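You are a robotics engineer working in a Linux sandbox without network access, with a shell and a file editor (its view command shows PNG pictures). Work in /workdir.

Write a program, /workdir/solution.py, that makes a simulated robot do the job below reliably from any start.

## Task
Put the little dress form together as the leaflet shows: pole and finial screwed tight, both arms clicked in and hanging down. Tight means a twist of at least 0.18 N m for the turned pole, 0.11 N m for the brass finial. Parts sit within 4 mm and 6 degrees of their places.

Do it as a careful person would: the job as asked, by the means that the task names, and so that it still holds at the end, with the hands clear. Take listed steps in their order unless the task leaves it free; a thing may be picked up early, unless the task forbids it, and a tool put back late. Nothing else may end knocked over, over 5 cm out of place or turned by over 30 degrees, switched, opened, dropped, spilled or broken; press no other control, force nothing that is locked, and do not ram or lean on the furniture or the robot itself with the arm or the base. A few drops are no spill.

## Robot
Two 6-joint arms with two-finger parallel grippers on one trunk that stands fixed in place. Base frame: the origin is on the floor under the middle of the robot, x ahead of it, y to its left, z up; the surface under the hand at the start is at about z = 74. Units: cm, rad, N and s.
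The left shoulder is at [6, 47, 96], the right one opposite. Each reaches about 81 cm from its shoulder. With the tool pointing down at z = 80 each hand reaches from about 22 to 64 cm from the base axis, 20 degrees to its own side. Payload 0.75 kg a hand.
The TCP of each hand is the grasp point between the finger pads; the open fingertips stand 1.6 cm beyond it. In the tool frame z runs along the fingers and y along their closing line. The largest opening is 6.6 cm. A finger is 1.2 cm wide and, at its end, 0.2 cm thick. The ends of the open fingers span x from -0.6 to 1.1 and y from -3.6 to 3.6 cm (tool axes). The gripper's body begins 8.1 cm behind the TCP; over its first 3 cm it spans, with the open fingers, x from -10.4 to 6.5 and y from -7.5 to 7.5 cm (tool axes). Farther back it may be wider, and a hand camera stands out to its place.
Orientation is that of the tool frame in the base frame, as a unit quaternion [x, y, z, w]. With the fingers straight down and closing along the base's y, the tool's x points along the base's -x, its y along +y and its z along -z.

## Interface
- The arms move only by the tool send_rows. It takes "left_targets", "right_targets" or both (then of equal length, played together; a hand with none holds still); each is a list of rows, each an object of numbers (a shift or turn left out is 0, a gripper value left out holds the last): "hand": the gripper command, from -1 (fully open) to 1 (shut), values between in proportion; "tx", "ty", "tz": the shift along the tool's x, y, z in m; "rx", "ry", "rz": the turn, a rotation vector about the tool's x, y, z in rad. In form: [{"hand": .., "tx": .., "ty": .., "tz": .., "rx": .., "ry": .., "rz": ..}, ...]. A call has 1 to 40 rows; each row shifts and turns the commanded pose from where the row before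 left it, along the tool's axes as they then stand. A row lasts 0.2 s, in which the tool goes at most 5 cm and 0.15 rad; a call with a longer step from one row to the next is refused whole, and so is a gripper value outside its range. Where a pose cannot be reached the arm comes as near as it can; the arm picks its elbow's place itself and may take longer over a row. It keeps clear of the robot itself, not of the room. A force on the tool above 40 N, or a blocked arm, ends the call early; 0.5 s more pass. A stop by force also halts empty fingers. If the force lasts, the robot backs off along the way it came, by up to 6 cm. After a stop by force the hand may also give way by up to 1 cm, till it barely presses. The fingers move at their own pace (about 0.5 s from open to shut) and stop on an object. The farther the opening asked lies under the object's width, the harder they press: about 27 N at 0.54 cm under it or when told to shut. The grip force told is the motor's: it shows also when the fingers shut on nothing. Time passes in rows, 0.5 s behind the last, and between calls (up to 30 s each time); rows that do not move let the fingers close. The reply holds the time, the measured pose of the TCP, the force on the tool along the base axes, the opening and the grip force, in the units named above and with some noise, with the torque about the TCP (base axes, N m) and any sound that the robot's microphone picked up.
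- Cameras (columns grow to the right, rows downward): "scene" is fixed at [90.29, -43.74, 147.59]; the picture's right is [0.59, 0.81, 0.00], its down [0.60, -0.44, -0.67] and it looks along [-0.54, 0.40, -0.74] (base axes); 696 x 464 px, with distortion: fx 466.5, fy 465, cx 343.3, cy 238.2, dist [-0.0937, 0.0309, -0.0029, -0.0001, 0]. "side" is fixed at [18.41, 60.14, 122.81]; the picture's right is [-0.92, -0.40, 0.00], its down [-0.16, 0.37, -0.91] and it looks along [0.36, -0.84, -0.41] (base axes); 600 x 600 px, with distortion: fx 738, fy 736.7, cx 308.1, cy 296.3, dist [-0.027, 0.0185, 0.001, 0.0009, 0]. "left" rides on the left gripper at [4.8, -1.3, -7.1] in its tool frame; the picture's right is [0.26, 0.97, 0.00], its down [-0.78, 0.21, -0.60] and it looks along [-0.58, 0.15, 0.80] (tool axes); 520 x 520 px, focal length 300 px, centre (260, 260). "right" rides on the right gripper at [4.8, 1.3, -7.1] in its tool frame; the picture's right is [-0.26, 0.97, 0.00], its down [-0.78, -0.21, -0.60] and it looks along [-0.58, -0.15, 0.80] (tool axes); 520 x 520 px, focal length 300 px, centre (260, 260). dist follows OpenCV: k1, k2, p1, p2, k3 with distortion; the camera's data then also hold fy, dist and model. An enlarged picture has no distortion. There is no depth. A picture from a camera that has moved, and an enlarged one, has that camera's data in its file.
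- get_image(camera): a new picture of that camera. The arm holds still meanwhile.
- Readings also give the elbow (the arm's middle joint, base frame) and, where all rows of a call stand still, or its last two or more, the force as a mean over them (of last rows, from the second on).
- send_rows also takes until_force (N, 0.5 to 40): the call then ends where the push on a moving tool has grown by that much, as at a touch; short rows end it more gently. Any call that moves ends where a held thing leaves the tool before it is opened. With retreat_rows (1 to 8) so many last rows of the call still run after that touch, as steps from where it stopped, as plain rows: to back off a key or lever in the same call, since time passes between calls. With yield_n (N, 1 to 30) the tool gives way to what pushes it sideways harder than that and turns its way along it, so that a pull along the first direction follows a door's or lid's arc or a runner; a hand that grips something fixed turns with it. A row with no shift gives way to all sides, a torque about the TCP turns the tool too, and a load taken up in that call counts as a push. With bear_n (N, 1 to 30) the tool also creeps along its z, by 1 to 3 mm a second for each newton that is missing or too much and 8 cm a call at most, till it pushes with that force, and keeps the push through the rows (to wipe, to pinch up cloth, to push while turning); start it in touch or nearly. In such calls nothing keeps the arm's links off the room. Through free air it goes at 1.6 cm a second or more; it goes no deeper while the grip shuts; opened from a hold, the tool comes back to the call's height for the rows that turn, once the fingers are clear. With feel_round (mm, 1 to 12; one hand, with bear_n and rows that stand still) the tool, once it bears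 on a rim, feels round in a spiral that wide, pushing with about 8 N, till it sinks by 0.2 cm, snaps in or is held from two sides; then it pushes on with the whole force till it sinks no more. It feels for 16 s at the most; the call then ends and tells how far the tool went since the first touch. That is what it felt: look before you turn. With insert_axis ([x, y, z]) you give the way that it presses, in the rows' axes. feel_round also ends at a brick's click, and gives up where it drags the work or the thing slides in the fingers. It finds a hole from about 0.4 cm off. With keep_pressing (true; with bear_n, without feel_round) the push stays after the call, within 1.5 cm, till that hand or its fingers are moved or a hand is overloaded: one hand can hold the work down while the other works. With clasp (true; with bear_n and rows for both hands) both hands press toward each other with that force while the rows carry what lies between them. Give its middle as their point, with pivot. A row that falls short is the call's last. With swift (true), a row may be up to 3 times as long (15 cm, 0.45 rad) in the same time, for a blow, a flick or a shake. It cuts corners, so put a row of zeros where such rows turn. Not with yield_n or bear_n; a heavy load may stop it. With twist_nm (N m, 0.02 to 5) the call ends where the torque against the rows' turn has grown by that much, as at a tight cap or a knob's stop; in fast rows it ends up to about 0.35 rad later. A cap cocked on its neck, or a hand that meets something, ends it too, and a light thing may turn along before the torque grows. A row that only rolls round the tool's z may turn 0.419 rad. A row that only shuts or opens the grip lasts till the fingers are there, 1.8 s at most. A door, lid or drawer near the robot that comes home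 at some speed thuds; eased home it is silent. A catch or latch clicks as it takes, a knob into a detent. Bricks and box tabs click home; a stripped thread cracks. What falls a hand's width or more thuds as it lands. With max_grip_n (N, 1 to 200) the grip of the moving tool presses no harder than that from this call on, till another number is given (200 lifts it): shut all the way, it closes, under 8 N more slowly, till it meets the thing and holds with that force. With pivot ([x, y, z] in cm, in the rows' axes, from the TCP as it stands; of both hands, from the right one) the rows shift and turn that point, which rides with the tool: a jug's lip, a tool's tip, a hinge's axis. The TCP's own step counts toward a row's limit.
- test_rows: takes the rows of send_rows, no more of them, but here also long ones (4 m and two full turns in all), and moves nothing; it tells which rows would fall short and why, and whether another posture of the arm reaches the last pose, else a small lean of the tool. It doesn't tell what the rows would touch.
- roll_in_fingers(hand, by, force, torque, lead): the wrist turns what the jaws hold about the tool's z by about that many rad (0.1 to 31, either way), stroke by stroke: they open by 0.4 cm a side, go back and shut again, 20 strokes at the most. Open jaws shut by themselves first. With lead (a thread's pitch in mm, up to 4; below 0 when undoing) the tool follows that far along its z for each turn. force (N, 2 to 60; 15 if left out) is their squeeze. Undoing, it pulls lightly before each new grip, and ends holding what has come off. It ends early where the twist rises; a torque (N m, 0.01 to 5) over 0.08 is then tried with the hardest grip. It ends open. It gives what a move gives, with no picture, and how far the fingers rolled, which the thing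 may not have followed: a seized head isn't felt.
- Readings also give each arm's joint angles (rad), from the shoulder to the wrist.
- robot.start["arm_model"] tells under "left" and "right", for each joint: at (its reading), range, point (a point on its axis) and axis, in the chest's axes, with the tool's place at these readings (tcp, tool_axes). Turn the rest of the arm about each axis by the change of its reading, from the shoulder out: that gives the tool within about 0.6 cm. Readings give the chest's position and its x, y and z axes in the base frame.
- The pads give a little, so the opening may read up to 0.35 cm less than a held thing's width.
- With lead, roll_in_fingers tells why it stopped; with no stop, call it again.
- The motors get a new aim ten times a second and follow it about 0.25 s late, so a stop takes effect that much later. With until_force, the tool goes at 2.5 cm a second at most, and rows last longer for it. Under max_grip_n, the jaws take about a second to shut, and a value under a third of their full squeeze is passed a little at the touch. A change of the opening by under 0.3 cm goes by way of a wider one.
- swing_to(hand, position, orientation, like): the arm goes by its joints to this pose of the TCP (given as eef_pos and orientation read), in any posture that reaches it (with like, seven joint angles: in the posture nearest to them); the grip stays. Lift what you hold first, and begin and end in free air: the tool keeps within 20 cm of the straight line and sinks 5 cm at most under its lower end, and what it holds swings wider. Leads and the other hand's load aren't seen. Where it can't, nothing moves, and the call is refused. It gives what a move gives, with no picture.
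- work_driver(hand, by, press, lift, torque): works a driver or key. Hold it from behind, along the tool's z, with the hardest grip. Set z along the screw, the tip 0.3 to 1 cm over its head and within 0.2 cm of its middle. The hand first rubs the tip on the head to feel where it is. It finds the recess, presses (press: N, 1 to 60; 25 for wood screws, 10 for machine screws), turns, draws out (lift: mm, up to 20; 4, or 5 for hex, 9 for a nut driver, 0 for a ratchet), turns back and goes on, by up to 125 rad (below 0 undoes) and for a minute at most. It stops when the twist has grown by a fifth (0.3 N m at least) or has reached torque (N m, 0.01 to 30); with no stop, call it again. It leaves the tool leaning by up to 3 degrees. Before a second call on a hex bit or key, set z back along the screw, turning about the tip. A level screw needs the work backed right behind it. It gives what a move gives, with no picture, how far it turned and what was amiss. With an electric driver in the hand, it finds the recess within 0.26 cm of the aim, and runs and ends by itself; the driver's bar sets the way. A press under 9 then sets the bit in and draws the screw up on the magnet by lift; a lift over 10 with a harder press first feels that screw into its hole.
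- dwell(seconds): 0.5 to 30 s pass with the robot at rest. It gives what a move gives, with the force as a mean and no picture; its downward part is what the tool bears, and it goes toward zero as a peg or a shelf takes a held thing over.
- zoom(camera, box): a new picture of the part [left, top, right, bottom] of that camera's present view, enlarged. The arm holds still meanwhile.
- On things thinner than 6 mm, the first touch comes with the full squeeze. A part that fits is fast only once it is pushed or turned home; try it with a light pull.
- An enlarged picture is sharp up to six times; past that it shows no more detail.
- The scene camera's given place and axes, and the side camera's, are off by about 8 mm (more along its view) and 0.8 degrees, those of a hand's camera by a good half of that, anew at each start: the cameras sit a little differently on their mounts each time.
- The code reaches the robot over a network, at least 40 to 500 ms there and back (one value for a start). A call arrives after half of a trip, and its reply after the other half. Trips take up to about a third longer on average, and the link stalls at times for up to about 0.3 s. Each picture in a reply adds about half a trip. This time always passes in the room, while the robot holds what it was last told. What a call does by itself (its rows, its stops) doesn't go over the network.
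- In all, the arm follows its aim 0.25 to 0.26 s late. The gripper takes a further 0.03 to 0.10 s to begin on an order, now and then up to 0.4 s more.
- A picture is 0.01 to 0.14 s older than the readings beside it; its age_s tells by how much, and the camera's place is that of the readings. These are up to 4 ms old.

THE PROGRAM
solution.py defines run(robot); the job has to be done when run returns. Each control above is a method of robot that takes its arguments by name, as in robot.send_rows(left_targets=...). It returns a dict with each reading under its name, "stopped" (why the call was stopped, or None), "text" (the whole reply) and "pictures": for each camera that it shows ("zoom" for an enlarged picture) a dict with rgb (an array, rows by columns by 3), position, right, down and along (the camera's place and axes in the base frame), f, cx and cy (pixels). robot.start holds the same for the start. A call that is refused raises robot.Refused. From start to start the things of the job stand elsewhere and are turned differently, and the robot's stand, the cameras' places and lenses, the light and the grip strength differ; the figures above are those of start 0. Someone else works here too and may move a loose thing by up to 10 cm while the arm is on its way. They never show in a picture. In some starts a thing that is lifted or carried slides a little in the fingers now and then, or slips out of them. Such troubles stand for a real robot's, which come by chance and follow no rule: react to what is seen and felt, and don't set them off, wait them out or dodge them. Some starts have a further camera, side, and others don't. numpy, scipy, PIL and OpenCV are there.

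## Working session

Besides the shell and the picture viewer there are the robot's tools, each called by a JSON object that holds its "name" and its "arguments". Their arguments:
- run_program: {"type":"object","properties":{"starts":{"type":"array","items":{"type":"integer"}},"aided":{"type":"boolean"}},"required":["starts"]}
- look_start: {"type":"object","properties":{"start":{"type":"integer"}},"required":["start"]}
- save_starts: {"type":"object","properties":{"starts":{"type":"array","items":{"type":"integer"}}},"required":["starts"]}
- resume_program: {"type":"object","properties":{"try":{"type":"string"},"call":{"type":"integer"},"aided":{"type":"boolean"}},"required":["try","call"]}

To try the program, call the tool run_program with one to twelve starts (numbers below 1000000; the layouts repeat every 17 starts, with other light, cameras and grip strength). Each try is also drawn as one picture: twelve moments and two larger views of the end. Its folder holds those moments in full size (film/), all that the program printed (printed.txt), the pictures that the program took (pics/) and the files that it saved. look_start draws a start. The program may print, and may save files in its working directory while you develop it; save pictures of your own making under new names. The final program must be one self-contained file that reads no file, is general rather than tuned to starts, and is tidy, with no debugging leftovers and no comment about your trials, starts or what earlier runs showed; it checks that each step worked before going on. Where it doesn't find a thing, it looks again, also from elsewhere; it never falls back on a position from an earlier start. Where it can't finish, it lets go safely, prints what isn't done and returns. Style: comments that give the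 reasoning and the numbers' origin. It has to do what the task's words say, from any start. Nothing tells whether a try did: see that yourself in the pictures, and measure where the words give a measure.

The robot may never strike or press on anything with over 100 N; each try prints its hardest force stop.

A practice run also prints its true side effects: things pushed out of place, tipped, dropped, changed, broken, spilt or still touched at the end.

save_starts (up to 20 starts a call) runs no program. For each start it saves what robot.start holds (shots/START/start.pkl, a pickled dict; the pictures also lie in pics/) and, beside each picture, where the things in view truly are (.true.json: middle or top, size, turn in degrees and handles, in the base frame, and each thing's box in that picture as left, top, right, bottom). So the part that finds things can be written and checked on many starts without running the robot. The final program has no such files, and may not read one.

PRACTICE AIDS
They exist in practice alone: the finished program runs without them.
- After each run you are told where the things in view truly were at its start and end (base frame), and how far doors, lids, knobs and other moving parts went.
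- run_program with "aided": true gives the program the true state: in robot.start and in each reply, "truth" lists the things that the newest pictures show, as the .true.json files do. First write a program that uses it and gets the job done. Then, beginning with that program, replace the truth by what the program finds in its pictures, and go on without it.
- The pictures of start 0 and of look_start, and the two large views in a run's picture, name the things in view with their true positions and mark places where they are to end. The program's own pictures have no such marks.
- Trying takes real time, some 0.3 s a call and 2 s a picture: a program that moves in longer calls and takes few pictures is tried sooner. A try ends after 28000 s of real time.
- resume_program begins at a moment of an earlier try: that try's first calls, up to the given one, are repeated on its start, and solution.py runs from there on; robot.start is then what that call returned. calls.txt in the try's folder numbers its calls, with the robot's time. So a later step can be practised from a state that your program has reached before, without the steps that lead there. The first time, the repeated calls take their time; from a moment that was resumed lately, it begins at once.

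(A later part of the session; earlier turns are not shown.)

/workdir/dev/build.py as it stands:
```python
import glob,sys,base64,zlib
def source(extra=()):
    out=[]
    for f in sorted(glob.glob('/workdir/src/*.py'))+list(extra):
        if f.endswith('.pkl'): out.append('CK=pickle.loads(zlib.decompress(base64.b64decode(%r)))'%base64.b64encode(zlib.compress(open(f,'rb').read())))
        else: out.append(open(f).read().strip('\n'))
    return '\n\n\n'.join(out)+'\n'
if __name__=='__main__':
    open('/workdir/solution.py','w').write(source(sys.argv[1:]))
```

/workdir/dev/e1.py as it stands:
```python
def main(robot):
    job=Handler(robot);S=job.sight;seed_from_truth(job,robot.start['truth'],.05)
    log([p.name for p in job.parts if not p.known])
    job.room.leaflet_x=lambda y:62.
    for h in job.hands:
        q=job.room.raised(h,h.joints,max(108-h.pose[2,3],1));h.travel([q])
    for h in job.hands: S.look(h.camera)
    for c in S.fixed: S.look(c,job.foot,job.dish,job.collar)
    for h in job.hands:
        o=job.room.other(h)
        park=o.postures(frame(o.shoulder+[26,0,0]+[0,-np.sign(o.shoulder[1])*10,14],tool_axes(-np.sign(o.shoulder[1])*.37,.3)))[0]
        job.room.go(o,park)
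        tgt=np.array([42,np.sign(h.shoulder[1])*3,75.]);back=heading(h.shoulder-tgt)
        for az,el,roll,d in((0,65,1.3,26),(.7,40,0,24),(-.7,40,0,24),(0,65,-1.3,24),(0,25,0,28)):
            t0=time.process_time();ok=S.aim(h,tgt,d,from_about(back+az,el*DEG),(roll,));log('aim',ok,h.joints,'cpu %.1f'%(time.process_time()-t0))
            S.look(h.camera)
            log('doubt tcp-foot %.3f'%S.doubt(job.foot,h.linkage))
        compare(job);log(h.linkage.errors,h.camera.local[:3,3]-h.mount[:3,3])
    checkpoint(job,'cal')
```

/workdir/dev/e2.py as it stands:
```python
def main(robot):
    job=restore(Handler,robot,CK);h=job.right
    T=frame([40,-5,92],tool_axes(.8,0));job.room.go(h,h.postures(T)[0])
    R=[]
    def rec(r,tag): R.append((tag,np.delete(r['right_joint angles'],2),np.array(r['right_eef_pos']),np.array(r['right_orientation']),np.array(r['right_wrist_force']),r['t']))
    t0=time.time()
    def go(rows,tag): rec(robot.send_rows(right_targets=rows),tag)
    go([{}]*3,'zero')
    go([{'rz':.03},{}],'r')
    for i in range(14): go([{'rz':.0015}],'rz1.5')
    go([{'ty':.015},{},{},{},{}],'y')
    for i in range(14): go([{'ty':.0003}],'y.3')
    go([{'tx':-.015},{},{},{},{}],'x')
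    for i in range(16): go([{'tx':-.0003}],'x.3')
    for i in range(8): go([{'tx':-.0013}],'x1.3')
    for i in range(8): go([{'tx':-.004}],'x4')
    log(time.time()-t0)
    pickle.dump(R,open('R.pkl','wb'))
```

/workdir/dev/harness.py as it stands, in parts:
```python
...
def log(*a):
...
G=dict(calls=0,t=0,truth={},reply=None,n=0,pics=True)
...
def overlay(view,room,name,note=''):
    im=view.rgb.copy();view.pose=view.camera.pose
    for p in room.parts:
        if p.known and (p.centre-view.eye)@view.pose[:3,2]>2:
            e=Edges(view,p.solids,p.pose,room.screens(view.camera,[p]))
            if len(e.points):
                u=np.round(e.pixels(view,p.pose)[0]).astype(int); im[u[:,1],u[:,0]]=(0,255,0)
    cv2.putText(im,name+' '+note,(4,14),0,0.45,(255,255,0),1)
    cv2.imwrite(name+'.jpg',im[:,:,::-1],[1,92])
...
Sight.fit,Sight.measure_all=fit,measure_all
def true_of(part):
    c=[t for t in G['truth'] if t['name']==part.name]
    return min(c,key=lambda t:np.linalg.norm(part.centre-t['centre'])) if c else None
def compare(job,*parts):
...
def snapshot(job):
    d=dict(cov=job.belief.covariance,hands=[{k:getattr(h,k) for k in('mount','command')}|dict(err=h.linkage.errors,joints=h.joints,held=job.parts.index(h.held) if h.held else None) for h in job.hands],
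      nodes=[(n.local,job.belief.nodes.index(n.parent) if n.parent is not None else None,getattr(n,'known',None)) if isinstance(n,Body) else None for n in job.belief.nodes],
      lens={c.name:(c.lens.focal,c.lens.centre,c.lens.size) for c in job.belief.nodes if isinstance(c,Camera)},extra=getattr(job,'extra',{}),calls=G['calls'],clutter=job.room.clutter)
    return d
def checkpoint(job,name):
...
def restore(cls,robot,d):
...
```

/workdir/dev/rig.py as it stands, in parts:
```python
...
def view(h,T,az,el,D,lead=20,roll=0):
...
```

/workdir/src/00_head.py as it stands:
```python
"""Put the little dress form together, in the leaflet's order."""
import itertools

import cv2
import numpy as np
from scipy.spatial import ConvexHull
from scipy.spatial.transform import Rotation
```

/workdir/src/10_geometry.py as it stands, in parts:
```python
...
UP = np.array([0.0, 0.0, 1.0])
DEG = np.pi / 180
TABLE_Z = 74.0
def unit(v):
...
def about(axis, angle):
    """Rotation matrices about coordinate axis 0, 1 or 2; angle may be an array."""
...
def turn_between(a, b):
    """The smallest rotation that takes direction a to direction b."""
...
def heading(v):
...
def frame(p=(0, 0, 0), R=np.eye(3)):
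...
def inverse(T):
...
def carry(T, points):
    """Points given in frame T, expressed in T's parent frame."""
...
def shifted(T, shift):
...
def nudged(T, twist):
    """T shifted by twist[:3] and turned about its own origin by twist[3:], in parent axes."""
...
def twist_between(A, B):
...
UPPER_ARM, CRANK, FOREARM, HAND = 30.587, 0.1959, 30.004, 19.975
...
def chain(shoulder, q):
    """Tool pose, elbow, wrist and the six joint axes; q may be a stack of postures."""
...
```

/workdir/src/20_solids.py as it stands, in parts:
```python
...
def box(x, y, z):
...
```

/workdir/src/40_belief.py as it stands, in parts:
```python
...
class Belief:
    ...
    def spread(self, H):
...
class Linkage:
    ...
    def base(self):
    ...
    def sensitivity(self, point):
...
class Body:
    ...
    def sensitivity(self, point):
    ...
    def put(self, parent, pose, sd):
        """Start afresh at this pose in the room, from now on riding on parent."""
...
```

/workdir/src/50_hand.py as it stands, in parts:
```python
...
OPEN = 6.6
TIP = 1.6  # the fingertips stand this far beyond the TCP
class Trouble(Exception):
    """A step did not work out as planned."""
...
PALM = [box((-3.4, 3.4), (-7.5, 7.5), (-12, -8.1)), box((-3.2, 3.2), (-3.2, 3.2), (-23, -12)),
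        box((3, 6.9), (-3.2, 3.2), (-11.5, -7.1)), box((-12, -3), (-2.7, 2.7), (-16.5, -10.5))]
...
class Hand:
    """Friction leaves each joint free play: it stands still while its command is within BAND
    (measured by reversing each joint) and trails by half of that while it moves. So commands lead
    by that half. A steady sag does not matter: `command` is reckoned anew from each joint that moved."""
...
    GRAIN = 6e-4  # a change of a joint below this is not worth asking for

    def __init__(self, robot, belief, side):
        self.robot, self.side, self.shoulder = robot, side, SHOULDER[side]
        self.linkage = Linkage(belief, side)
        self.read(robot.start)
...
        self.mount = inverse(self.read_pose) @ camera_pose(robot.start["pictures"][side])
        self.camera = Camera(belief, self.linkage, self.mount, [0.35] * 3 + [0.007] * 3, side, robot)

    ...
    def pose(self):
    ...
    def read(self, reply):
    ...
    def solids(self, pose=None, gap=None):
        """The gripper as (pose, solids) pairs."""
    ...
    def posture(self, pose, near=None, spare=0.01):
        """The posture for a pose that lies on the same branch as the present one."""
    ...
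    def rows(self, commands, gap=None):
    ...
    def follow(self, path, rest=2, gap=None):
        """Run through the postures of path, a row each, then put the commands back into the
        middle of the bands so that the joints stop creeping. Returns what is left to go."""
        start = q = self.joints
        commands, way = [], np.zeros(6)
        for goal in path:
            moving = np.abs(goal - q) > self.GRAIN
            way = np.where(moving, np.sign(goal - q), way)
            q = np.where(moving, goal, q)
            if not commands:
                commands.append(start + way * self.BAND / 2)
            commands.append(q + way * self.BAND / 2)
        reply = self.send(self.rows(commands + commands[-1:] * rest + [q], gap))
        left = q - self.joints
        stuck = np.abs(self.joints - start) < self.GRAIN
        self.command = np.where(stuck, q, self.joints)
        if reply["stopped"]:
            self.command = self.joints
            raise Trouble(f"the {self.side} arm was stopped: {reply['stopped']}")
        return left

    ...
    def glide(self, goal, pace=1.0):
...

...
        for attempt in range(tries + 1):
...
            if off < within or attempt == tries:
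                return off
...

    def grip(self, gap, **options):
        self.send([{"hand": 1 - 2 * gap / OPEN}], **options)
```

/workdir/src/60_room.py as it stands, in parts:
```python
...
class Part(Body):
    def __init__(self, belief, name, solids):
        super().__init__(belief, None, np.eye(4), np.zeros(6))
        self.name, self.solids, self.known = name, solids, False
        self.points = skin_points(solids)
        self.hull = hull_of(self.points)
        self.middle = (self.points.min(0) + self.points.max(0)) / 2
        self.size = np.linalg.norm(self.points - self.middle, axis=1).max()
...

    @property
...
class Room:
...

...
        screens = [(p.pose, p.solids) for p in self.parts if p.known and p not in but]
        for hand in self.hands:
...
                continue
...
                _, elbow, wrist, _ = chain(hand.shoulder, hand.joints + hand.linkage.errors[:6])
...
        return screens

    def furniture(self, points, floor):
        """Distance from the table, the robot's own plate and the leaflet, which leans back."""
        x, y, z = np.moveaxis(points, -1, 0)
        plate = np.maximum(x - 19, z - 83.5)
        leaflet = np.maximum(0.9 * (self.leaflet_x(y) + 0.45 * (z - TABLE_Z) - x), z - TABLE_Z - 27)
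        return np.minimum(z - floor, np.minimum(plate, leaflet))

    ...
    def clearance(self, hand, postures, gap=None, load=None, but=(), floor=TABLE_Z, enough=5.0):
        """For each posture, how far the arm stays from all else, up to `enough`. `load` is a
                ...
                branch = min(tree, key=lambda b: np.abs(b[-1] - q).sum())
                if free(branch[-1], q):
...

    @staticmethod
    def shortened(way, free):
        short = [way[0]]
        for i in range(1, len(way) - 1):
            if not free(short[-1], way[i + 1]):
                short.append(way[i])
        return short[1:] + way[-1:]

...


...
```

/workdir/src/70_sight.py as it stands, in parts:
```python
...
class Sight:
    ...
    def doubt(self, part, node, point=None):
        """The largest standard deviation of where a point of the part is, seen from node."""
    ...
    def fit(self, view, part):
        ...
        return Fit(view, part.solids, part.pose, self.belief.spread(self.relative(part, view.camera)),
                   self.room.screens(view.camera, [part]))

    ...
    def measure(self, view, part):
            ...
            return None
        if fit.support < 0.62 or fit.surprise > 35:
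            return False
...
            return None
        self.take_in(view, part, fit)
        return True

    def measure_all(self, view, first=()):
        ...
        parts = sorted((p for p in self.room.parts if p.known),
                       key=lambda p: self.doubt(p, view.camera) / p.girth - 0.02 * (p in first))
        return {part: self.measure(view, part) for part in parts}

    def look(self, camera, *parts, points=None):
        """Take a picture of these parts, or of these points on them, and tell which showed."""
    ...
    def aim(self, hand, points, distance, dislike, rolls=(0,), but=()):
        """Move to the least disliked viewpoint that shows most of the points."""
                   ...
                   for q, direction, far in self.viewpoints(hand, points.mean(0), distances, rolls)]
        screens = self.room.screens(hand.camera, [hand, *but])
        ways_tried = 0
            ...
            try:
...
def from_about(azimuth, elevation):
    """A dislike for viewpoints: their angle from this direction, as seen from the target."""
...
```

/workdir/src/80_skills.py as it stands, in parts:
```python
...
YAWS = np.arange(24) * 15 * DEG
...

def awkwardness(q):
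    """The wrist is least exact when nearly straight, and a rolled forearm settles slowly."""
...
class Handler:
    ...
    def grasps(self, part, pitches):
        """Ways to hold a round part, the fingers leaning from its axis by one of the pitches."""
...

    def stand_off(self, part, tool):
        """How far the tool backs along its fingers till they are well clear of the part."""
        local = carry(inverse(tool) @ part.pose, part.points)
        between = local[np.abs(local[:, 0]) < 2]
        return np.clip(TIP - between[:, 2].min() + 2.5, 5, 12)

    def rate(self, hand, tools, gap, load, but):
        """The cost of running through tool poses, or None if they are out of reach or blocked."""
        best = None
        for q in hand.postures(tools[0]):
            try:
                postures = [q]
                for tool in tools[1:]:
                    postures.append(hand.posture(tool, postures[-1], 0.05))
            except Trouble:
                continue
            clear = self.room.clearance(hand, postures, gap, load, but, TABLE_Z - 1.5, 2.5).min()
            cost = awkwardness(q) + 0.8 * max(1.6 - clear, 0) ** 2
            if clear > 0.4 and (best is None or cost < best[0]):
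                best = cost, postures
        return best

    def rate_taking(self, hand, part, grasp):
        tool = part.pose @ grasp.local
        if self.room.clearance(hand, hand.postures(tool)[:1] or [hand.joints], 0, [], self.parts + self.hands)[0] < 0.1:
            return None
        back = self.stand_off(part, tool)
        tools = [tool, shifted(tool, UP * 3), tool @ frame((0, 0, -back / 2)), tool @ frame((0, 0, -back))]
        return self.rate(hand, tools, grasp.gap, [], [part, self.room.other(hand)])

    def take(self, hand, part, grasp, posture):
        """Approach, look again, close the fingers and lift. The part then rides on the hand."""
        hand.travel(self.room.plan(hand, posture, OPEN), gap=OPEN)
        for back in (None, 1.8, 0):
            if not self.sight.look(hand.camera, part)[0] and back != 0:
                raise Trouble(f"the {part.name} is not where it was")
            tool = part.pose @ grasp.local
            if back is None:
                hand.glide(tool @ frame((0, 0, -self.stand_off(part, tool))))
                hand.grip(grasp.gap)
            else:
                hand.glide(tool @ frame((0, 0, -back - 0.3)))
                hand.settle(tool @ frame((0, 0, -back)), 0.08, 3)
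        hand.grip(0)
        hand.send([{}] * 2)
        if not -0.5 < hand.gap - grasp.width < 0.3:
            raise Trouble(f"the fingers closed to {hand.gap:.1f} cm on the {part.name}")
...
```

```bash
cd /workdir
python3 - <<'E'
s=open('src/50_hand.py').read()
i=s.index("    def settle(");j=s.index("    def grip(")
s=s[:i]+'''    def settle(self, goal, within=0.07, tries=4, lever=0.0):
        """Bring the tool to goal in free air, judged at `lever` cm beyond the TCP. The robot's
        aims scatter by about 0.5 mm, so this is partly a matter of trying again."""
        point = np.array([0, 0, lever])
        for attempt in range(tries + 1):
            off = max(np.linalg.norm(carry(goal, point) - carry(self.pose, point)),
                      5 * np.linalg.norm(twist_between(self.pose, goal)[3:]))
            if off < within or attempt == tries:
                return off
            self.glide(goal)

'''+s[j:]
s=s.replace("        self.command, self.band, self.way = self.joints, self.BAND.copy(), np.zeros(6)\n        self.held = None\n","        self.command, self.held = self.joints, None\n")
s=s.replace("self.band","self.BAND").replace("        self.last = (way, self.way.copy(), q - start, left)\n        self.way = np.where(stuck, self.way, way)\n","")
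s=s.replace("BAND = np.array([12, 19, 15, 4, 6, 10]) * 1e-3","BAND = np.array([9, 17, 13, 3, 4, 8]) * 1e-3").replace("GRAIN = 2.5e-4","GRAIN = 6e-4")
open('src/50_hand.py','w').write(s)
s=open('src/60_room.py').read()
i=s.index("    def screens(");j=s.index("    def furniture(")
s=s[:i]+'''    def screens(self, camera, but=()):
        """All that can hide something from the camera, as (pose, solids) pairs."""
        screens = [(p.pose, p.solids) for p in self.parts if p.known and p not in but]
        for hand in self.hands:
            if hand in but:
                continue
            palm, *fingers = hand.solids()
            screens += fingers
            if hand.camera is not camera:
                _, elbow, wrist, _ = chain(hand.shoulder, hand.joints + hand.linkage.errors[:6])
                screens += [palm] + [(frame(a, turn_between(UP, unit(b - a))), [LINK_BLOCK])
                                     for a, b in ((wrist, elbow), (elbow, hand.shoulder))]
        return screens

'''+s[j:]
s=s.replace("FOREARM_BLOCK = box((-3, 3), (-3, 3), (-3, FOREARM))","LINK_BLOCK = box((-3, 3), (-3, 3), (-3, FOREARM + 3))")
s=s.replace("        self.size = np.linalg.norm(self.points - self.middle, axis=1).max()\n","        self.size = np.linalg.norm(self.points - self.middle, axis=1).max()\n        self.girth = np.median(np.ptp(self.points, axis=0)) / 2\n")
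open('src/60_room.py','w').write(s)
s=open('src/70_sight.py').read()
s=s.replace("self.room.screens(but=[part])","self.room.screens(view.camera, [part])").replace("self.room.screens(but=[hand, *but])","self.room.screens(hand.camera, [hand, *but])")
s=s.replace('''        if fit.support < 0.62 or fit.surprise > 35:
            return False
''','''        if fit.support < 0.62 or fit.surprise > 35:
            return False
        # Where the search was wide, a partial match may well be something else.
        if self.doubt(part, view.camera) > 0.3 * part.girth and (fit.share < 0.7 or fit.support < 0.75):
            return None
''').replace("self.doubt(p, view.camera) / p.size","self.doubt(p, view.camera) / p.girth")
open('src/70_sight.py','w').write(s)
s=open('dev/harness.py').read()
s=s.replace("room.screens(but=[p])","room.screens(view.camera,[p])").replace("('mount','band','way','command')","('mount','command')")
open('dev/harness.py','w').write(s)
s=open('dev/e1.py').read()
s=s[:s.index("    h=job.right\n    T=frame")]
s=s.replace("((0,60,0,30),(0,65,1.3,26),(.7,40,0,24),(-.7,40,0,24),(0,65,-1.3,24),(0,25,0,28),(0,50,3,28))","((0,65,1.3,26),(.7,40,0,24),(-.7,40,0,24),(0,65,-1.3,24),(0,25,0,28))")
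open('dev/e1.py','w').write(s)
E
python3 dev/build.py dev/harness.py dev/e1.py
```

```text
(no output)
```

{"name": "run_program", "arguments": {"starts": [0], "aided": true}}

```text
start 0: the program ran to its end; ended at 80 s after 29 calls; force stops 0; side effects: none; picture: runs/011_start0/film.png
truly, at the start (base frame, cm): iron foot middle [42.3, -12.1, 76.0], turned -92.0 degrees; pin dish middle [54.9, 4.4, 74.7], turned 68.0 degrees; brass collar middle [56.3, -4.2, 74.7], turned 36.0 degrees; linen torso middle [33.9, -28.5, 84.9], turned 128.0 degrees; neck cap middle [31.9, -2.2, 74.5], turned -25.0 degrees; padded arm middle [51.2, -27.0, 74.9], turned -5.0 degrees; padded arm middle [49.1, -21.1, 74.9], turned -180.0 degrees; turned pole middle [47.8, -0.9, 80.3], turned -90.0 degrees; brass finial middle [30.3, -9.9, 75.8], turned -157.0 degrees; full bobbin middle [50.5, 14.7, 74.6], turned -90.0 degrees; full bobbin middle [50.5, 20.0, 74.6], turned -90.0 degrees; cotton reel middle [56.5, 14.7, 76.2], turned -90.0 degrees; satin ribbon reel middle [52.0, -59.2, 77.1], turned 155.0 degrees; cotton reel middle [56.5, 20.0, 76.2], turned -90.0 degrees; full bobbin middle [50.5, 25.3, 74.6], turned -90.0 degrees
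truly, at the end (base frame, cm): iron foot middle [42.3, -12.1, 76.0], turned -92.0 degrees; pin dish middle [54.9, 4.4, 74.7], turned 68.0 degrees; brass collar middle [56.3, -4.2, 74.7], turned 36.0 degrees; linen torso middle [33.9, -28.5, 84.9], turned 128.0 degrees; neck cap middle [31.9, -2.2, 74.5], turned -25.0 degrees; padded arm middle [51.2, -27.0, 74.9], turned -5.0 degrees; padded arm middle [49.1, -21.1, 74.9], turned -180.0 degrees; turned pole middle [47.8, -0.9, 80.3], turned -90.0 degrees; brass finial middle [30.3, -9.9, 75.8], turned -157.0 degrees; full bobbin middle [50.5, 14.7, 74.6], turned -90.0 degrees; cotton reel middle [56.5, 14.7, 76.2], turned -90.0 degrees; full bobbin middle [50.5, 20.0, 74.6], turned -90.0 degrees; full bobbin middle [50.5, 35.9, 74.6], turned -90.0 degrees; full bobbin middle [50.5, 30.6, 74.6], turned -90.0 degrees; cotton reel middle [56.5, 20.0, 76.2], turned -90.0 degrees; full bobbin middle [50.5, 25.3, 74.6], turned -90.0 degrees
```

```bash
cd /workdir && cat $(ls -d runs/* | tail -1)/log.txt | cut -c1-300
```

```text
[0 0s] []
[3 4s] v003_left f300 foot 0.97/0/0.4 d[ 1.54  1.52 -0.04], dish 0.86/1/1.0 d[ 0.78  2.75 -0.28], cap 0.95/5/1.0 d[-0.31 -1.11  0.45], pole 0.74/3/1.0 d[ 0.07 -0.05  0.09], collar 0.82/1/1.0
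[4 4s] v004_right f300 torso 0.84/4/0.8 d[-2.   -1.35 -0.2 ], foot 0.97/4/1.0 d[ 0.47 -0.01  0.09], dish 0.95/2/0.7 d[-0.09  0.09  0.14], arm 0.87/1/1.0, arm 0.85/1/1.0, collar 0.45/0/0.5, pole 0.81/0/0.7
[5 4s] v005_scene f1703 foot 1.00/1/1.0 d[ 0.   -1.34 -0.47], dish 0.89/1/1.0 d[ 0.14 -0.13  0.05], arm 0.90/1/0.6 d[ 0.07 -0.05  0.14], collar 0.92/2/1.0 d[-0.11  0.05 -0.1 ], cap 1.01/3/1.0 d[ 0.03 -0.05 -0.09], pole 0.89/1/1.0 d[-0.06  0.04 -0.08], finial 0.95/1/1.0
[6 4s] v006_side f1473 foot 0.97/1/1.0 d[-0.07  0.   -0.35], dish 0.92/0/1.0 d[-0.05  0.16  0.14], arm 0.89/2/1.0, arm 0.92/1/1.0, cap 1.01/1/0.8, collar 0.91/3/1.0 d[ 0.03 -0.1  -0.02], pole 0.92/4/1.0 d[ 0.01 -0.07 -0.09]
[8 16s] aim True [-1.051  0.618  1.173  0.387  1.337  0.934] cpu 0.1
[9 16s] v009_left f300 foot 0.94/2/0.9 d[-0.35 -0.68 -0.04], torso 0.90/2/0.4 d[-0.04  0.11  0.16], dish 0.83/6/1.0 d[0.08 0.12 0.17], arm 0.80/0/0.3, cap 0.98/1/1.0, collar 0.89/1/1.0, pole 0.85/0/1.0, finial 0.91/1/1.0
[9 16s] doubt tcp-foot 0.336
[10 23s] aim True [-1.062  0.422  1.62   0.251  0.84  -1.029] cpu 0.1
[11 23s] v011_left f300 foot 0.96/1/0.7 d[-0.18  0.13 -0.06], dish 0.87/2/1.0 d[-0.01  0.08  0.05], cap 0.96/5/0.7, pole 0.84/2/1.0
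[11 23s] doubt tcp-foot 0.269
[12 30s] aim True [-0.527  0.486  1.667 -0.646  0.918  1.435] cpu 0.1
[13 30s] v013_left f300 foot 0.87/4/1.0 d[ 0.04 -0.33  0.07], torso 0.86/6/1.0 d[-0.08  0.11  0.18], dish 0.85/8/1.0 d[0.17 0.04 0.  ], arm 0.75/1/0.9, arm 0.88/1/0.8, pole 0.78/2/1.0
[13 30s] doubt tcp-foot 0.164
[14 36s] aim True [-0.627  0.387  1.796 -0.819  0.762 -0.415] cpu 0.1
[15 36s] v015_left f300 foot 0.92/1/1.0 d[-0.02 -0.13 -0.  ], dish 0.89/3/1.0, cap 0.99/1/0.7, pole 0.92/1/0.3, arm 0.70/0/1.0, arm 0.81/1/1.0
[15 36s] doubt tcp-foot 0.152
[16 42s] aim True [-0.808  0.11   2.168 -0.342  0.361  0.37 ] cpu 0.1
[17 42s] v017_left f300 foot 0.85/1/0.6 d[-0.09 -0.04 -0.03], dish 0.86/5/0.9 d[0.03 0.12 0.02], cap 0.99/1/1.0, arm 0.76/0/0.7, arm 0.80/0/0.7, pole 0.86/0/1.0, collar 0.74/0/1.0, finial 0.87/0/1.0
[17 42s] doubt tcp-foot 0.143
[17 42s]    iron foot est [ 42.29 -12.1   76.  ] est-true [-0.01 -0.   -0.  ] tilt est 0.0 true 0 yaw -92.0
[17 42s]    pin dish est [54.99  4.52 74.63] est-true [ 0.09  0.12 -0.07] tilt est 0.0 true 0 yaw 68.0
[17 42s]    turned pole est [47.84 -0.9  80.3 ] est-true [ 0.04 -0.   -0.  ] tilt est 0.0 true 0 yaw -90.0
[17 42s]    brass collar est [56.3  -4.21 74.69] est-true [ 0.   -0.01 -0.01] tilt est 0.0 true 0 yaw 36.0
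[17 42s]    linen torso est [ 33.83 -28.61  84.95] est-true [-0.07 -0.11  0.05] tilt est 0.0 true 0 yaw 128.0
[17 42s]    neck cap est [31.85 -2.2  74.49] est-true [-0.05  0.   -0.01] tilt est 0.0 true 0 yaw -25.0
[17 42s]    brass finial est [30.19 -9.9  75.8 ] est-true [-0.11 -0.    0.  ] tilt est 0.0 true 0 yaw -157.0
[17 42s]    padded arm est [ 51.2  -26.97  74.86] est-true [ 0.    0.03 -0.04] tilt est 88.9 true 90 yaw -5.0
[17 42s]    padded arm est [ 49.13 -21.14  74.85] est-true [ 0.03 -0.04 -0.05] tilt est 88.7 true 90 yaw -180.0
[17 42s] [ 0.    -0.001 -0.003 -0.009  0.004  0.067  0.032  0.06  -0.055  0.002 -0.002  0.    -0.006 -0.031  0.003 -0.     0.     0.001] [ 0.227 -0.351  0.528]
[19 52s] aim True [0.617 0.366 1.796 0.795 0.845 0.423] cpu 0.1
[20 52s] v020_right f300 foot 0.93/4/0.8 d[-0.16  0.83 -0.26], arm 0.91/2/0.6 d[-0.06 -0.11 -0.07], cap 0.98/1/1.0 d[ 0.03 -0.01 -0.09], arm 0.79/0/0.5, finial 0.96/0/1.0, pole 0.88/1/0.4, collar 0.94/0/1.0
[20 52s] doubt tcp-foot 0.331
[21 59s] aim True [ 0.519  0.555  1.602  0.676  0.97  -1.484] cpu 0.1
[22 59s] v022_right f300 foot 0.98/2/0.8 d[ 0.27 -0.11  0.02], collar 0.87/0/1.0, cap 0.93/0/0.8, pole 0.87/0/1.0, finial 0.93/0/1.0
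[22 59s] doubt tcp-foot 0.205
[23 66s] aim True [ 1.037  0.474  1.614 -0.243  0.862  0.985] cpu 0.1
[24 66s] v024_right f300 foot 0.91/4/0.8 d[ 0.19 -0.25 -0.11], dish 0.91/1/0.8, arm 0.72/0/0.3, cap 0.98/2/0.9, pole 0.89/1/1.0, collar 0.87/0/1.0
[24 66s] doubt tcp-foot 0.159
[25 73s] aim True [ 1.045  0.493  1.525 -0.508  1.002 -0.752] cpu 0.1
[26 73s] v026_right f300 foot 0.92/1/0.8 d[ 0.13 -0.1   0.06], dish 0.82/0/0.5, pole 0.86/1/1.0, collar 0.93/0/1.0
[26 73s] doubt tcp-foot 0.143
[27 78s] aim True [ 0.788  0.272  1.813  0.204  0.813 -0.233] cpu 0.1
[28 78s] v028_right f300 foot 0.97/0/1.0, dish 0.85/0/0.6, arm 0.88/1/0.5, cap 1.00/0/1.0, pole 0.90/0/1.0, collar 0.96/0/0.7
[28 78s] doubt tcp-foot 0.145
[28 78s]    iron foot est [ 42.28 -12.1   76.  ] est-true [-0.02  0.    0.  ] tilt est 0.1 true 0 yaw -92.0
[28 78s]    pin dish est [54.99  4.52 74.63] est-true [ 0.09  0.12 -0.07] tilt est 0.0 true 0 yaw 68.0
[28 78s]    turned pole est [47.84 -0.89 80.3 ] est-true [ 0.04  0.01 -0.  ] tilt est 0.0 true 0 yaw -90.0
[28 78s]    brass collar est [56.31 -4.2  74.7 ] est-true [ 0.01  0.   -0.  ] tilt est 0.0 true 0 yaw 36.0
[28 78s]    linen torso est [ 33.83 -28.61  84.95] est-true [-0.07 -0.11  0.05] tilt est 0.0 true 0 yaw 128.0
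[28 78s]    neck cap est [31.86 -2.21 74.49] est-true [-0.04 -0.01 -0.01] tilt est 0.0 true 0 yaw -25.0
[28 78s]    brass finial est [30.18 -9.91 75.8 ] est-true [-0.12 -0.01  0.  ] tilt est 0.0 true 0 yaw -157.0
[28 78s]    padded arm est [ 51.21 -26.99  74.86] est-true [ 0.01  0.01 -0.04] tilt est 88.9 true 90 yaw -5.0
[28 78s]    padded arm est [ 49.13 -21.16  74.85] est-true [ 0.03 -0.06 -0.05] tilt est 88.7 true 90 yaw -180.0
[28 78s] [ 0.009 -0.005  0.003 -0.014 -0.059 -0.029 -1.023 -0.239 -0.054  0.001  0.     0.     0.003  0.018  0.03   0.001 -0.     0.   ] [-0.002  0.462 -0.696]
[29 80s] CHECKPOINT cal 29
```

```bash
cd /workdir && python3 - <<'E'
s=open('src/50_hand.py').read()
j=s.index("    def grip(")
s=s[:j]+'''    def push(self, goal, give, step=0.3):
        """Go toward goal in steps till the tool trails by `give` cm, and keep up that push: the
        joints' softness makes about 5 N of each cm. Returns how far the tool has gone."""
        start, q, way = self.pose, self.joints, np.zeros(6)
        twist = twist_between(start, goal)
        length = np.linalg.norm(twist[:3])
        for asked in np.linspace(0, length, int(length / step) + 2)[1:]:
            before, q = q, self.posture(nudged(start, twist * min(asked / length, 1)), q)
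            way = np.where(np.abs(q - before) > self.GRAIN, np.sign(q - before), way)
            command = q + way * self.BAND / 2
            reply = self.send(self.rows([command]))
            self.command = self.joints if reply["stopped"] else command
            gone = twist_between(start, self.pose)[:3] @ twist[:3] / length
            if asked - gone > give or reply["stopped"]:
                break
        return gone

    def relax(self):
        """Stop pushing."""
        q = self.joints
        self.send(self.rows([q]))
        self.command = q

'''+s[j:]
open('src/50_hand.py','w').write(s)

s=open('src/80_skills.py').read()
i=s.index("    def rate(self");
s=s[:i]+'''    def rate(self, hand, tools, gap, load, but):
        """(cost, postures) for running through tool poses; None if out of reach or blocked."""
        for q in sorted(hand.postures(tools[0]), key=awkwardness):
            postures = [q]
            try:
                for tool in tools[1:]:
                    postures.append(hand.posture(tool, postures[-1], 0.05))
            except Trouble:
                continue
            # The fingertips may come close to the table; nothing else should come close to anything.
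            clear = self.room.clearance(hand, postures, gap, load, [*but, self.room.other(hand)], TABLE_Z - 1.5, 2).min()
            palm = carry(tools[0], np.vstack([block.corners for block in PALM]))[:, 2].min() - TABLE_Z
            clear = min(clear, palm - 0.5)
            if clear > 0.4:
                return awkwardness(q) + 0.8 * max(1.6 - clear, 0) ** 2, postures
        return None

    def choose(self, part, grasps, goals, approach, hands, but=()):
        """The cheapest way to take the part to one of the goals, (cost, pose) pairs, where it
        arrives against the vector `approach`, given in the goal's axes."""
        quick, exact, options = {}, {}, []

        def at_least(hand, tool):
            key = hand.side, (tool.round(2) + 0).tobytes()
            if key not in quick:
                quick[key] = min(map(awkwardness, hand.postures(tool)), default=np.inf)
            return quick[key], key

        for hand, grasp in itertools.product(hands, grasps):
            taking, take_key = at_least(hand, part.pose @ grasp.local)
            for cost, goal in goals if taking < np.inf else ():
                leaving, leave_key = at_least(hand, goal @ grasp.local)
                if leaving < np.inf:
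                    options.append((grasp.cost + cost + taking + leaving, cost, hand, grasp, goal, take_key, leave_key))
        best = None
        for bound, cost, hand, grasp, goal, take_key, leave_key in sorted(options, key=lambda option: option[0]):
            if best is not None and bound >= best.cost:
                break
            if take_key not in exact:
                tool = part.pose @ grasp.local
                back = self.stand_off(part.pose, part, tool)
                tools = [tool, shifted(tool, UP * 3), tool @ frame((0, 0, -back / 2)), tool @ frame((0, 0, -back))]
                exact[take_key] = self.rate(hand, tools, grasp.gap, [], [part])
            if exact[take_key] and leave_key not in exact:
                tool = goal @ grasp.local
                tools = [tool, tool @ frame((0, 0, -4)), goal @ frame(approach) @ grasp.local]
                exact[leave_key] = self.rate(hand, tools, min(grasp.width + 1, OPEN), [], [part, *but])
            if exact[take_key] and exact[leave_key]:
                cost += grasp.cost + exact[take_key][0] + exact[leave_key][0]
                if best is None or cost < best.cost:
                    best = Move(cost, hand, grasp, goal, exact[take_key][1], exact[leave_key][1])
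        return best

    def park(self, hand):
        """Folded up in front of its own shoulder, the arm is out of the other's way."""
        self.room.go(hand, np.array([-0.3 * np.sign(hand.shoulder[1]), -0.45, 1.9, 0, 1.35, 0]))

    def go(self, hand, postures, gap=None):
        """Go to the last of the postures. The other arm gives way if it is near any of them."""
        other = self.room.other(hand)
        if other.held is None and self.room.clearance(hand, postures, OPEN, [], self.parts, 0).min() < 4 and \\
                self.room.clearance(hand, postures, OPEN, [], [*self.parts, other], 0).min() > \\
                self.room.clearance(hand, postures, OPEN, [], self.parts, 0).min():
            self.park(other)
        try:
            self.room.go(hand, postures[-1], gap)
        except Trouble:
            if other.held is not None:
                raise
            self.park(other)
            self.room.go(hand, postures[-1], gap)

    def take(self, part, move):
        """Approach, look again, close the fingers and lift. The part then rides on the hand."""
        hand, grasp = move.hand, move.grasp
        self.go(hand, move.taking, OPEN)
        for back in (1.8, 0):
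            if not self.sight.look(hand.camera, part)[0] and back:
                raise Trouble(f"the {part.name} is not where it was")
            tool = part.pose @ grasp.local
            if back:
                hand.settle(tool @ frame((0, 0, -self.stand_off(part.pose, part, tool))), 0.3, 1)
                hand.grip(grasp.gap)
            hand.glide(tool @ frame((0, 0, -back)))
        hand.settle(tool, 0.1, 2)
        hand.grip(0)
        if not -0.5 < hand.gap - grasp.width < 0.3:
            raise Trouble(f"the fingers closed to {hand.gap:.1f} cm on the {part.name}")
        self.attach(hand, part, grasp)
        lifted = shifted(hand.pose, UP * 3)
        hand.glide(lifted)
        hand.settle(lifted, 0.6, 2)

    def attach(self, hand, part, grasp):
        """The jaws centre the part between them and set it parallel to their faces."""
        doubt = self.sight.doubt(part, hand.linkage)
        in_tool = inverse(hand.pose) @ part.pose
        axis = in_tool[:3, 2]
        in_tool[:3, :3] = turn_between(axis, unit(axis * [1, 0, 1])) @ in_tool[:3, :3]
        in_tool[1, 3] -= carry(in_tool, grasp.local[:3, 3] + grasp.local[:3, 2])[1]
        part.put(hand.linkage, hand.pose @ in_tool, [doubt + 0.08, 0.08, doubt + 0.05, 0.02, 0.03, 0.02])
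        hand.held = part

    def tool_for(self, hand, pose):
        """Where the tool has to be for the part that it holds to be at pose."""
        return pose @ inverse(hand.held.local)

    def let_go(self, hand, parent, pose, sd, opening=1.2):
        """Open the fingers a little and back off along them."""
        part = hand.held
        hand.grip(min(hand.gap + opening, OPEN))
        part.put(parent, pose, sd)
        hand.held, hand.command = None, hand.joints
        back = self.stand_off(part.pose, part, hand.pose)
        for share in (1, 0.7, 0.4):
            try:
                return hand.glide(hand.pose @ frame((0, 0, -back * share)), 1.5)
            except Trouble:
                continue

    def put_down(self, part, move):
        hand = move.hand
        self.go(hand, move.leaving)
        self.sight.look(hand.camera, part)
        hand.settle(self.tool_for(hand, shifted(move.goal, UP * 0.8)), 0.25, 3)
        hand.push(self.tool_for(hand, shifted(move.goal, UP * -2)), 0.6, 0.4)
        standing = frame(np.r_[part.pose[:2, 3], move.goal[2, 3]], move.goal[:3, :3])
        self.let_go(hand, None, standing, [0.3, 0.3, 0.01, 0.001, 0.001, 0.05])
        return self.sight.look(hand.camera, part)[0]
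'''
s=s.replace('''    def stand_off(self, part, tool):
        """How far the tool backs along its fingers till they are well clear of the part."""
        local = carry(inverse(tool) @ part.pose, part.points)
        between = local[np.abs(local[:, 0]) < 2]
        return np.clip(TIP - between[:, 2].min() + 2.5, 5, 12)
''','''    @staticmethod
    def stand_off(pose, part, tool):
        """How far the tool backs along its fingers till they are well clear of the part."""
        local = carry(inverse(tool) @ pose, part.points)
        return np.clip(TIP + 2.5 - local[np.abs(local[:, 0]) < 2, 2].min(initial=0), 5, 12)
''')
s=s.replace('''def awkwardness(q):''','''Move = namedtuple("Move", "cost hand grasp goal taking leaving")


def awkwardness(q):''')
open('src/80_skills.py','w').write(s)
s=open('src/00_head.py').read()
s=s.replace("import itertools\n","import itertools\nfrom collections import namedtuple\n")
open('src/00_head.py','w').write(s)
s=open('dev/harness.py').read()
s=s.replace("def true_of(part):",'''_send=Hand.send
def send(s,rows,**k):
    r=_send(s,rows,**k)
    if G.get('verbose',1): log('   %s %d rows'%(s.side[0],len(rows)),sys._getframe(1).f_code.co_name,s.pose[:3,3].round(2),'F',np.array(r[s.side+'_wrist_force']),'Mz',r[s.side+'_moment'][2],'gap',s.gap,s.grip_force)
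    return r
Hand.send=send
def true_of(part):''')
open('dev/harness.py','w').write(s)
E
cat > dev/e3.py <<'E'
def hover_and_look(job,hand,part,base,seat,entry):
    S=job.sight;obs=job.room.other(hand)
    def goal(up):
        g=base.pose@frame((0,0,seat+up));R=turn_between(part.pose[:3,2],g[:3,2])@part.pose[:3,:3]
        return job.tool_for(hand,frame(g[:3,3],R))
    lever=(inverse(hand.pose)@part.pose)[2,3]
    hand.settle(goal(entry+1.0),.3,2)
    mouth=carry(base.pose,[0,0,seat+entry]);ring=mouth+np.array([[0,0,.1],[0,0,.5],[0,0,-.5]])
    pts=np.vstack([carry(part.pose,part.hull.corners),mouth+np.array([[2,2,-2],[-2,-2,-2],[2,-2,-2],[-2,2,-2]])])
    S.look(hand.camera,part,base)
    y=hand.pose[:3,1];y=y*np.sign(y@(obs.shoulder-mouth))
    log('aim',S.aim(obs,ring,20,from_about(heading(y),20*DEG),but=[base,part]))
    for up in (.3,None):
        S.look(obs.camera,part,base,points=pts)
        H=part.sensitivity(mouth)-base.sensitivity(mouth)
        log('rel',(inverse(base.pose)@part.pose)[:3,3].round(2),'sd',np.sqrt(np.diag(job.belief.spread(H))).round(3),'inhand',part.local[:3,3].round(2),part.local[:3,2].round(3));compare(job,part,base)
        if up: log('settle',hand.settle(goal(entry+up),.06,4,lever))
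    return goal
def main(robot):
    job=restore(Handler,robot,CK);S=job.sight;job.room.leaflet_x=lambda y:62.
    W=np.array([38,13,74.])
    t0=time.process_time()
    m=job.choose(job.foot,list(job.grasps(job.foot,np.arange(-40,41,10)*DEG)),[(0,frame(W,about(2,a))) for a in YAWS],(0,0,3),job.hands)
    log('cpu',time.process_time()-t0,m.cost,m.hand.side,m.taking[0],m.leaving[0])
    job.take(job.foot,m);S.look(m.hand.camera,job.foot);compare(job,job.foot)
    log(job.put_down(job.foot,m));compare(job,job.foot)
    checkpoint(job,'foot')
    p=job.dish;seat=2.2
    m=job.choose(p,list(job.grasps(p,np.arange(-40,41,10)*DEG)),[(0,job.foot.pose@frame((0,0,seat),about(2,a))) for a in YAWS],(0,0,4),job.hands,[job.foot])
    log(m.cost,m.hand.side,m.taking[0],m.leaving[0]);h=m.hand
    job.take(p,m);S.look(h.camera,p);compare(job,p)
    job.go(h,m.leaving)
    goal=hover_and_look(job,h,p,job.foot,seat,1.8)
    checkpoint(job,'dishhover')
    log('push',h.push(goal(-1),.5));S.look(job.room.other(h).camera,p,job.foot);compare(job,p,job.foot)
    log('rel',(inverse(job.foot.pose)@p.pose)[:3,3].round(2))
    job.let_go(h,job.foot,job.foot.pose@frame((0,0,seat)),[.1,.1,.1,.02,.02,0])
    S.look(job.room.other(h).camera,p,job.foot);compare(job,p,job.foot);log('rel',p.local[:3,3].round(2))
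    checkpoint(job,'dish')
E
python3 dev/build.py dev/harness.py runs/011_start0/ck_cal.pkl dev/e3.py
```

```text
(no output)
```

{"name": "resume_program", "arguments": {"try": "011_start0", "call": 29, "aided": true}}

```text
start 0: the program ran to its end; ended at 188 s after 58 calls; force stops 0; side effects: none; picture: runs/012_start0/film.png
truly, at the start (base frame, cm): iron foot middle [42.3, -12.1, 76.0], turned -92.0 degrees; pin dish middle [54.9, 4.4, 74.7], turned 68.0 degrees; brass collar middle [56.3, -4.2, 74.7], turned 36.0 degrees; linen torso middle [33.9, -28.5, 84.9], turned 128.0 degrees; neck cap middle [31.9, -2.2, 74.5], turned -25.0 degrees; padded arm middle [51.2, -27.0, 74.9], turned -5.0 degrees; padded arm middle [49.1, -21.1, 74.9], turned -180.0 degrees; turned pole middle [47.8, -0.9, 80.3], turned -90.0 degrees; brass finial middle [30.3, -9.9, 75.8], turned -157.0 degrees; full bobbin middle [50.5, 14.7, 74.6], turned -90.0 degrees; full bobbin middle [50.5, 20.0, 74.6], turned -90.0 degrees; cotton reel middle [56.5, 14.7, 76.2], turned -90.0 degrees; satin ribbon reel middle [52.0, -59.2, 77.1], turned 155.0 degrees; cotton reel middle [56.5, 20.0, 76.2], turned -90.0 degrees; full bobbin middle [50.5, 25.3, 74.6], turned -90.0 degrees
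truly, at the end (base frame, cm): iron foot middle [38.1, 13.1, 76.0], turned 165.0 degrees; pin dish middle [38.1, 13.1, 76.9], turned 62.0 degrees; brass collar middle [56.3, -4.2, 74.7], turned 36.0 degrees; linen torso middle [33.9, -28.5, 84.9], turned 128.0 degrees; neck cap middle [31.9, -2.2, 74.5], turned -25.0 degrees; padded arm middle [51.2, -27.0, 74.9], turned -5.0 degrees; padded arm middle [49.1, -21.1, 74.9], turned -180.0 degrees; turned pole middle [47.8, -0.9, 80.3], turned -90.0 degrees; brass finial middle [30.3, -9.9, 75.8], turned -157.0 degrees; full bobbin middle [50.5, 14.7, 74.6], turned -90.0 degrees; full bobbin middle [50.5, 20.0, 74.6], turned -90.0 degrees; full bobbin middle [50.5, 25.3, 74.6], turned -90.0 degrees; cotton reel middle [56.5, 14.7, 76.2], turned -90.0 degrees; cotton reel middle [56.5, 20.0, 76.2], turned -90.0 degrees; full bobbin middle [50.5, 30.6, 74.6], turned -90.0 degrees; cotton reel middle [56.5, 25.3, 76.2], turned -90.0 degrees
```

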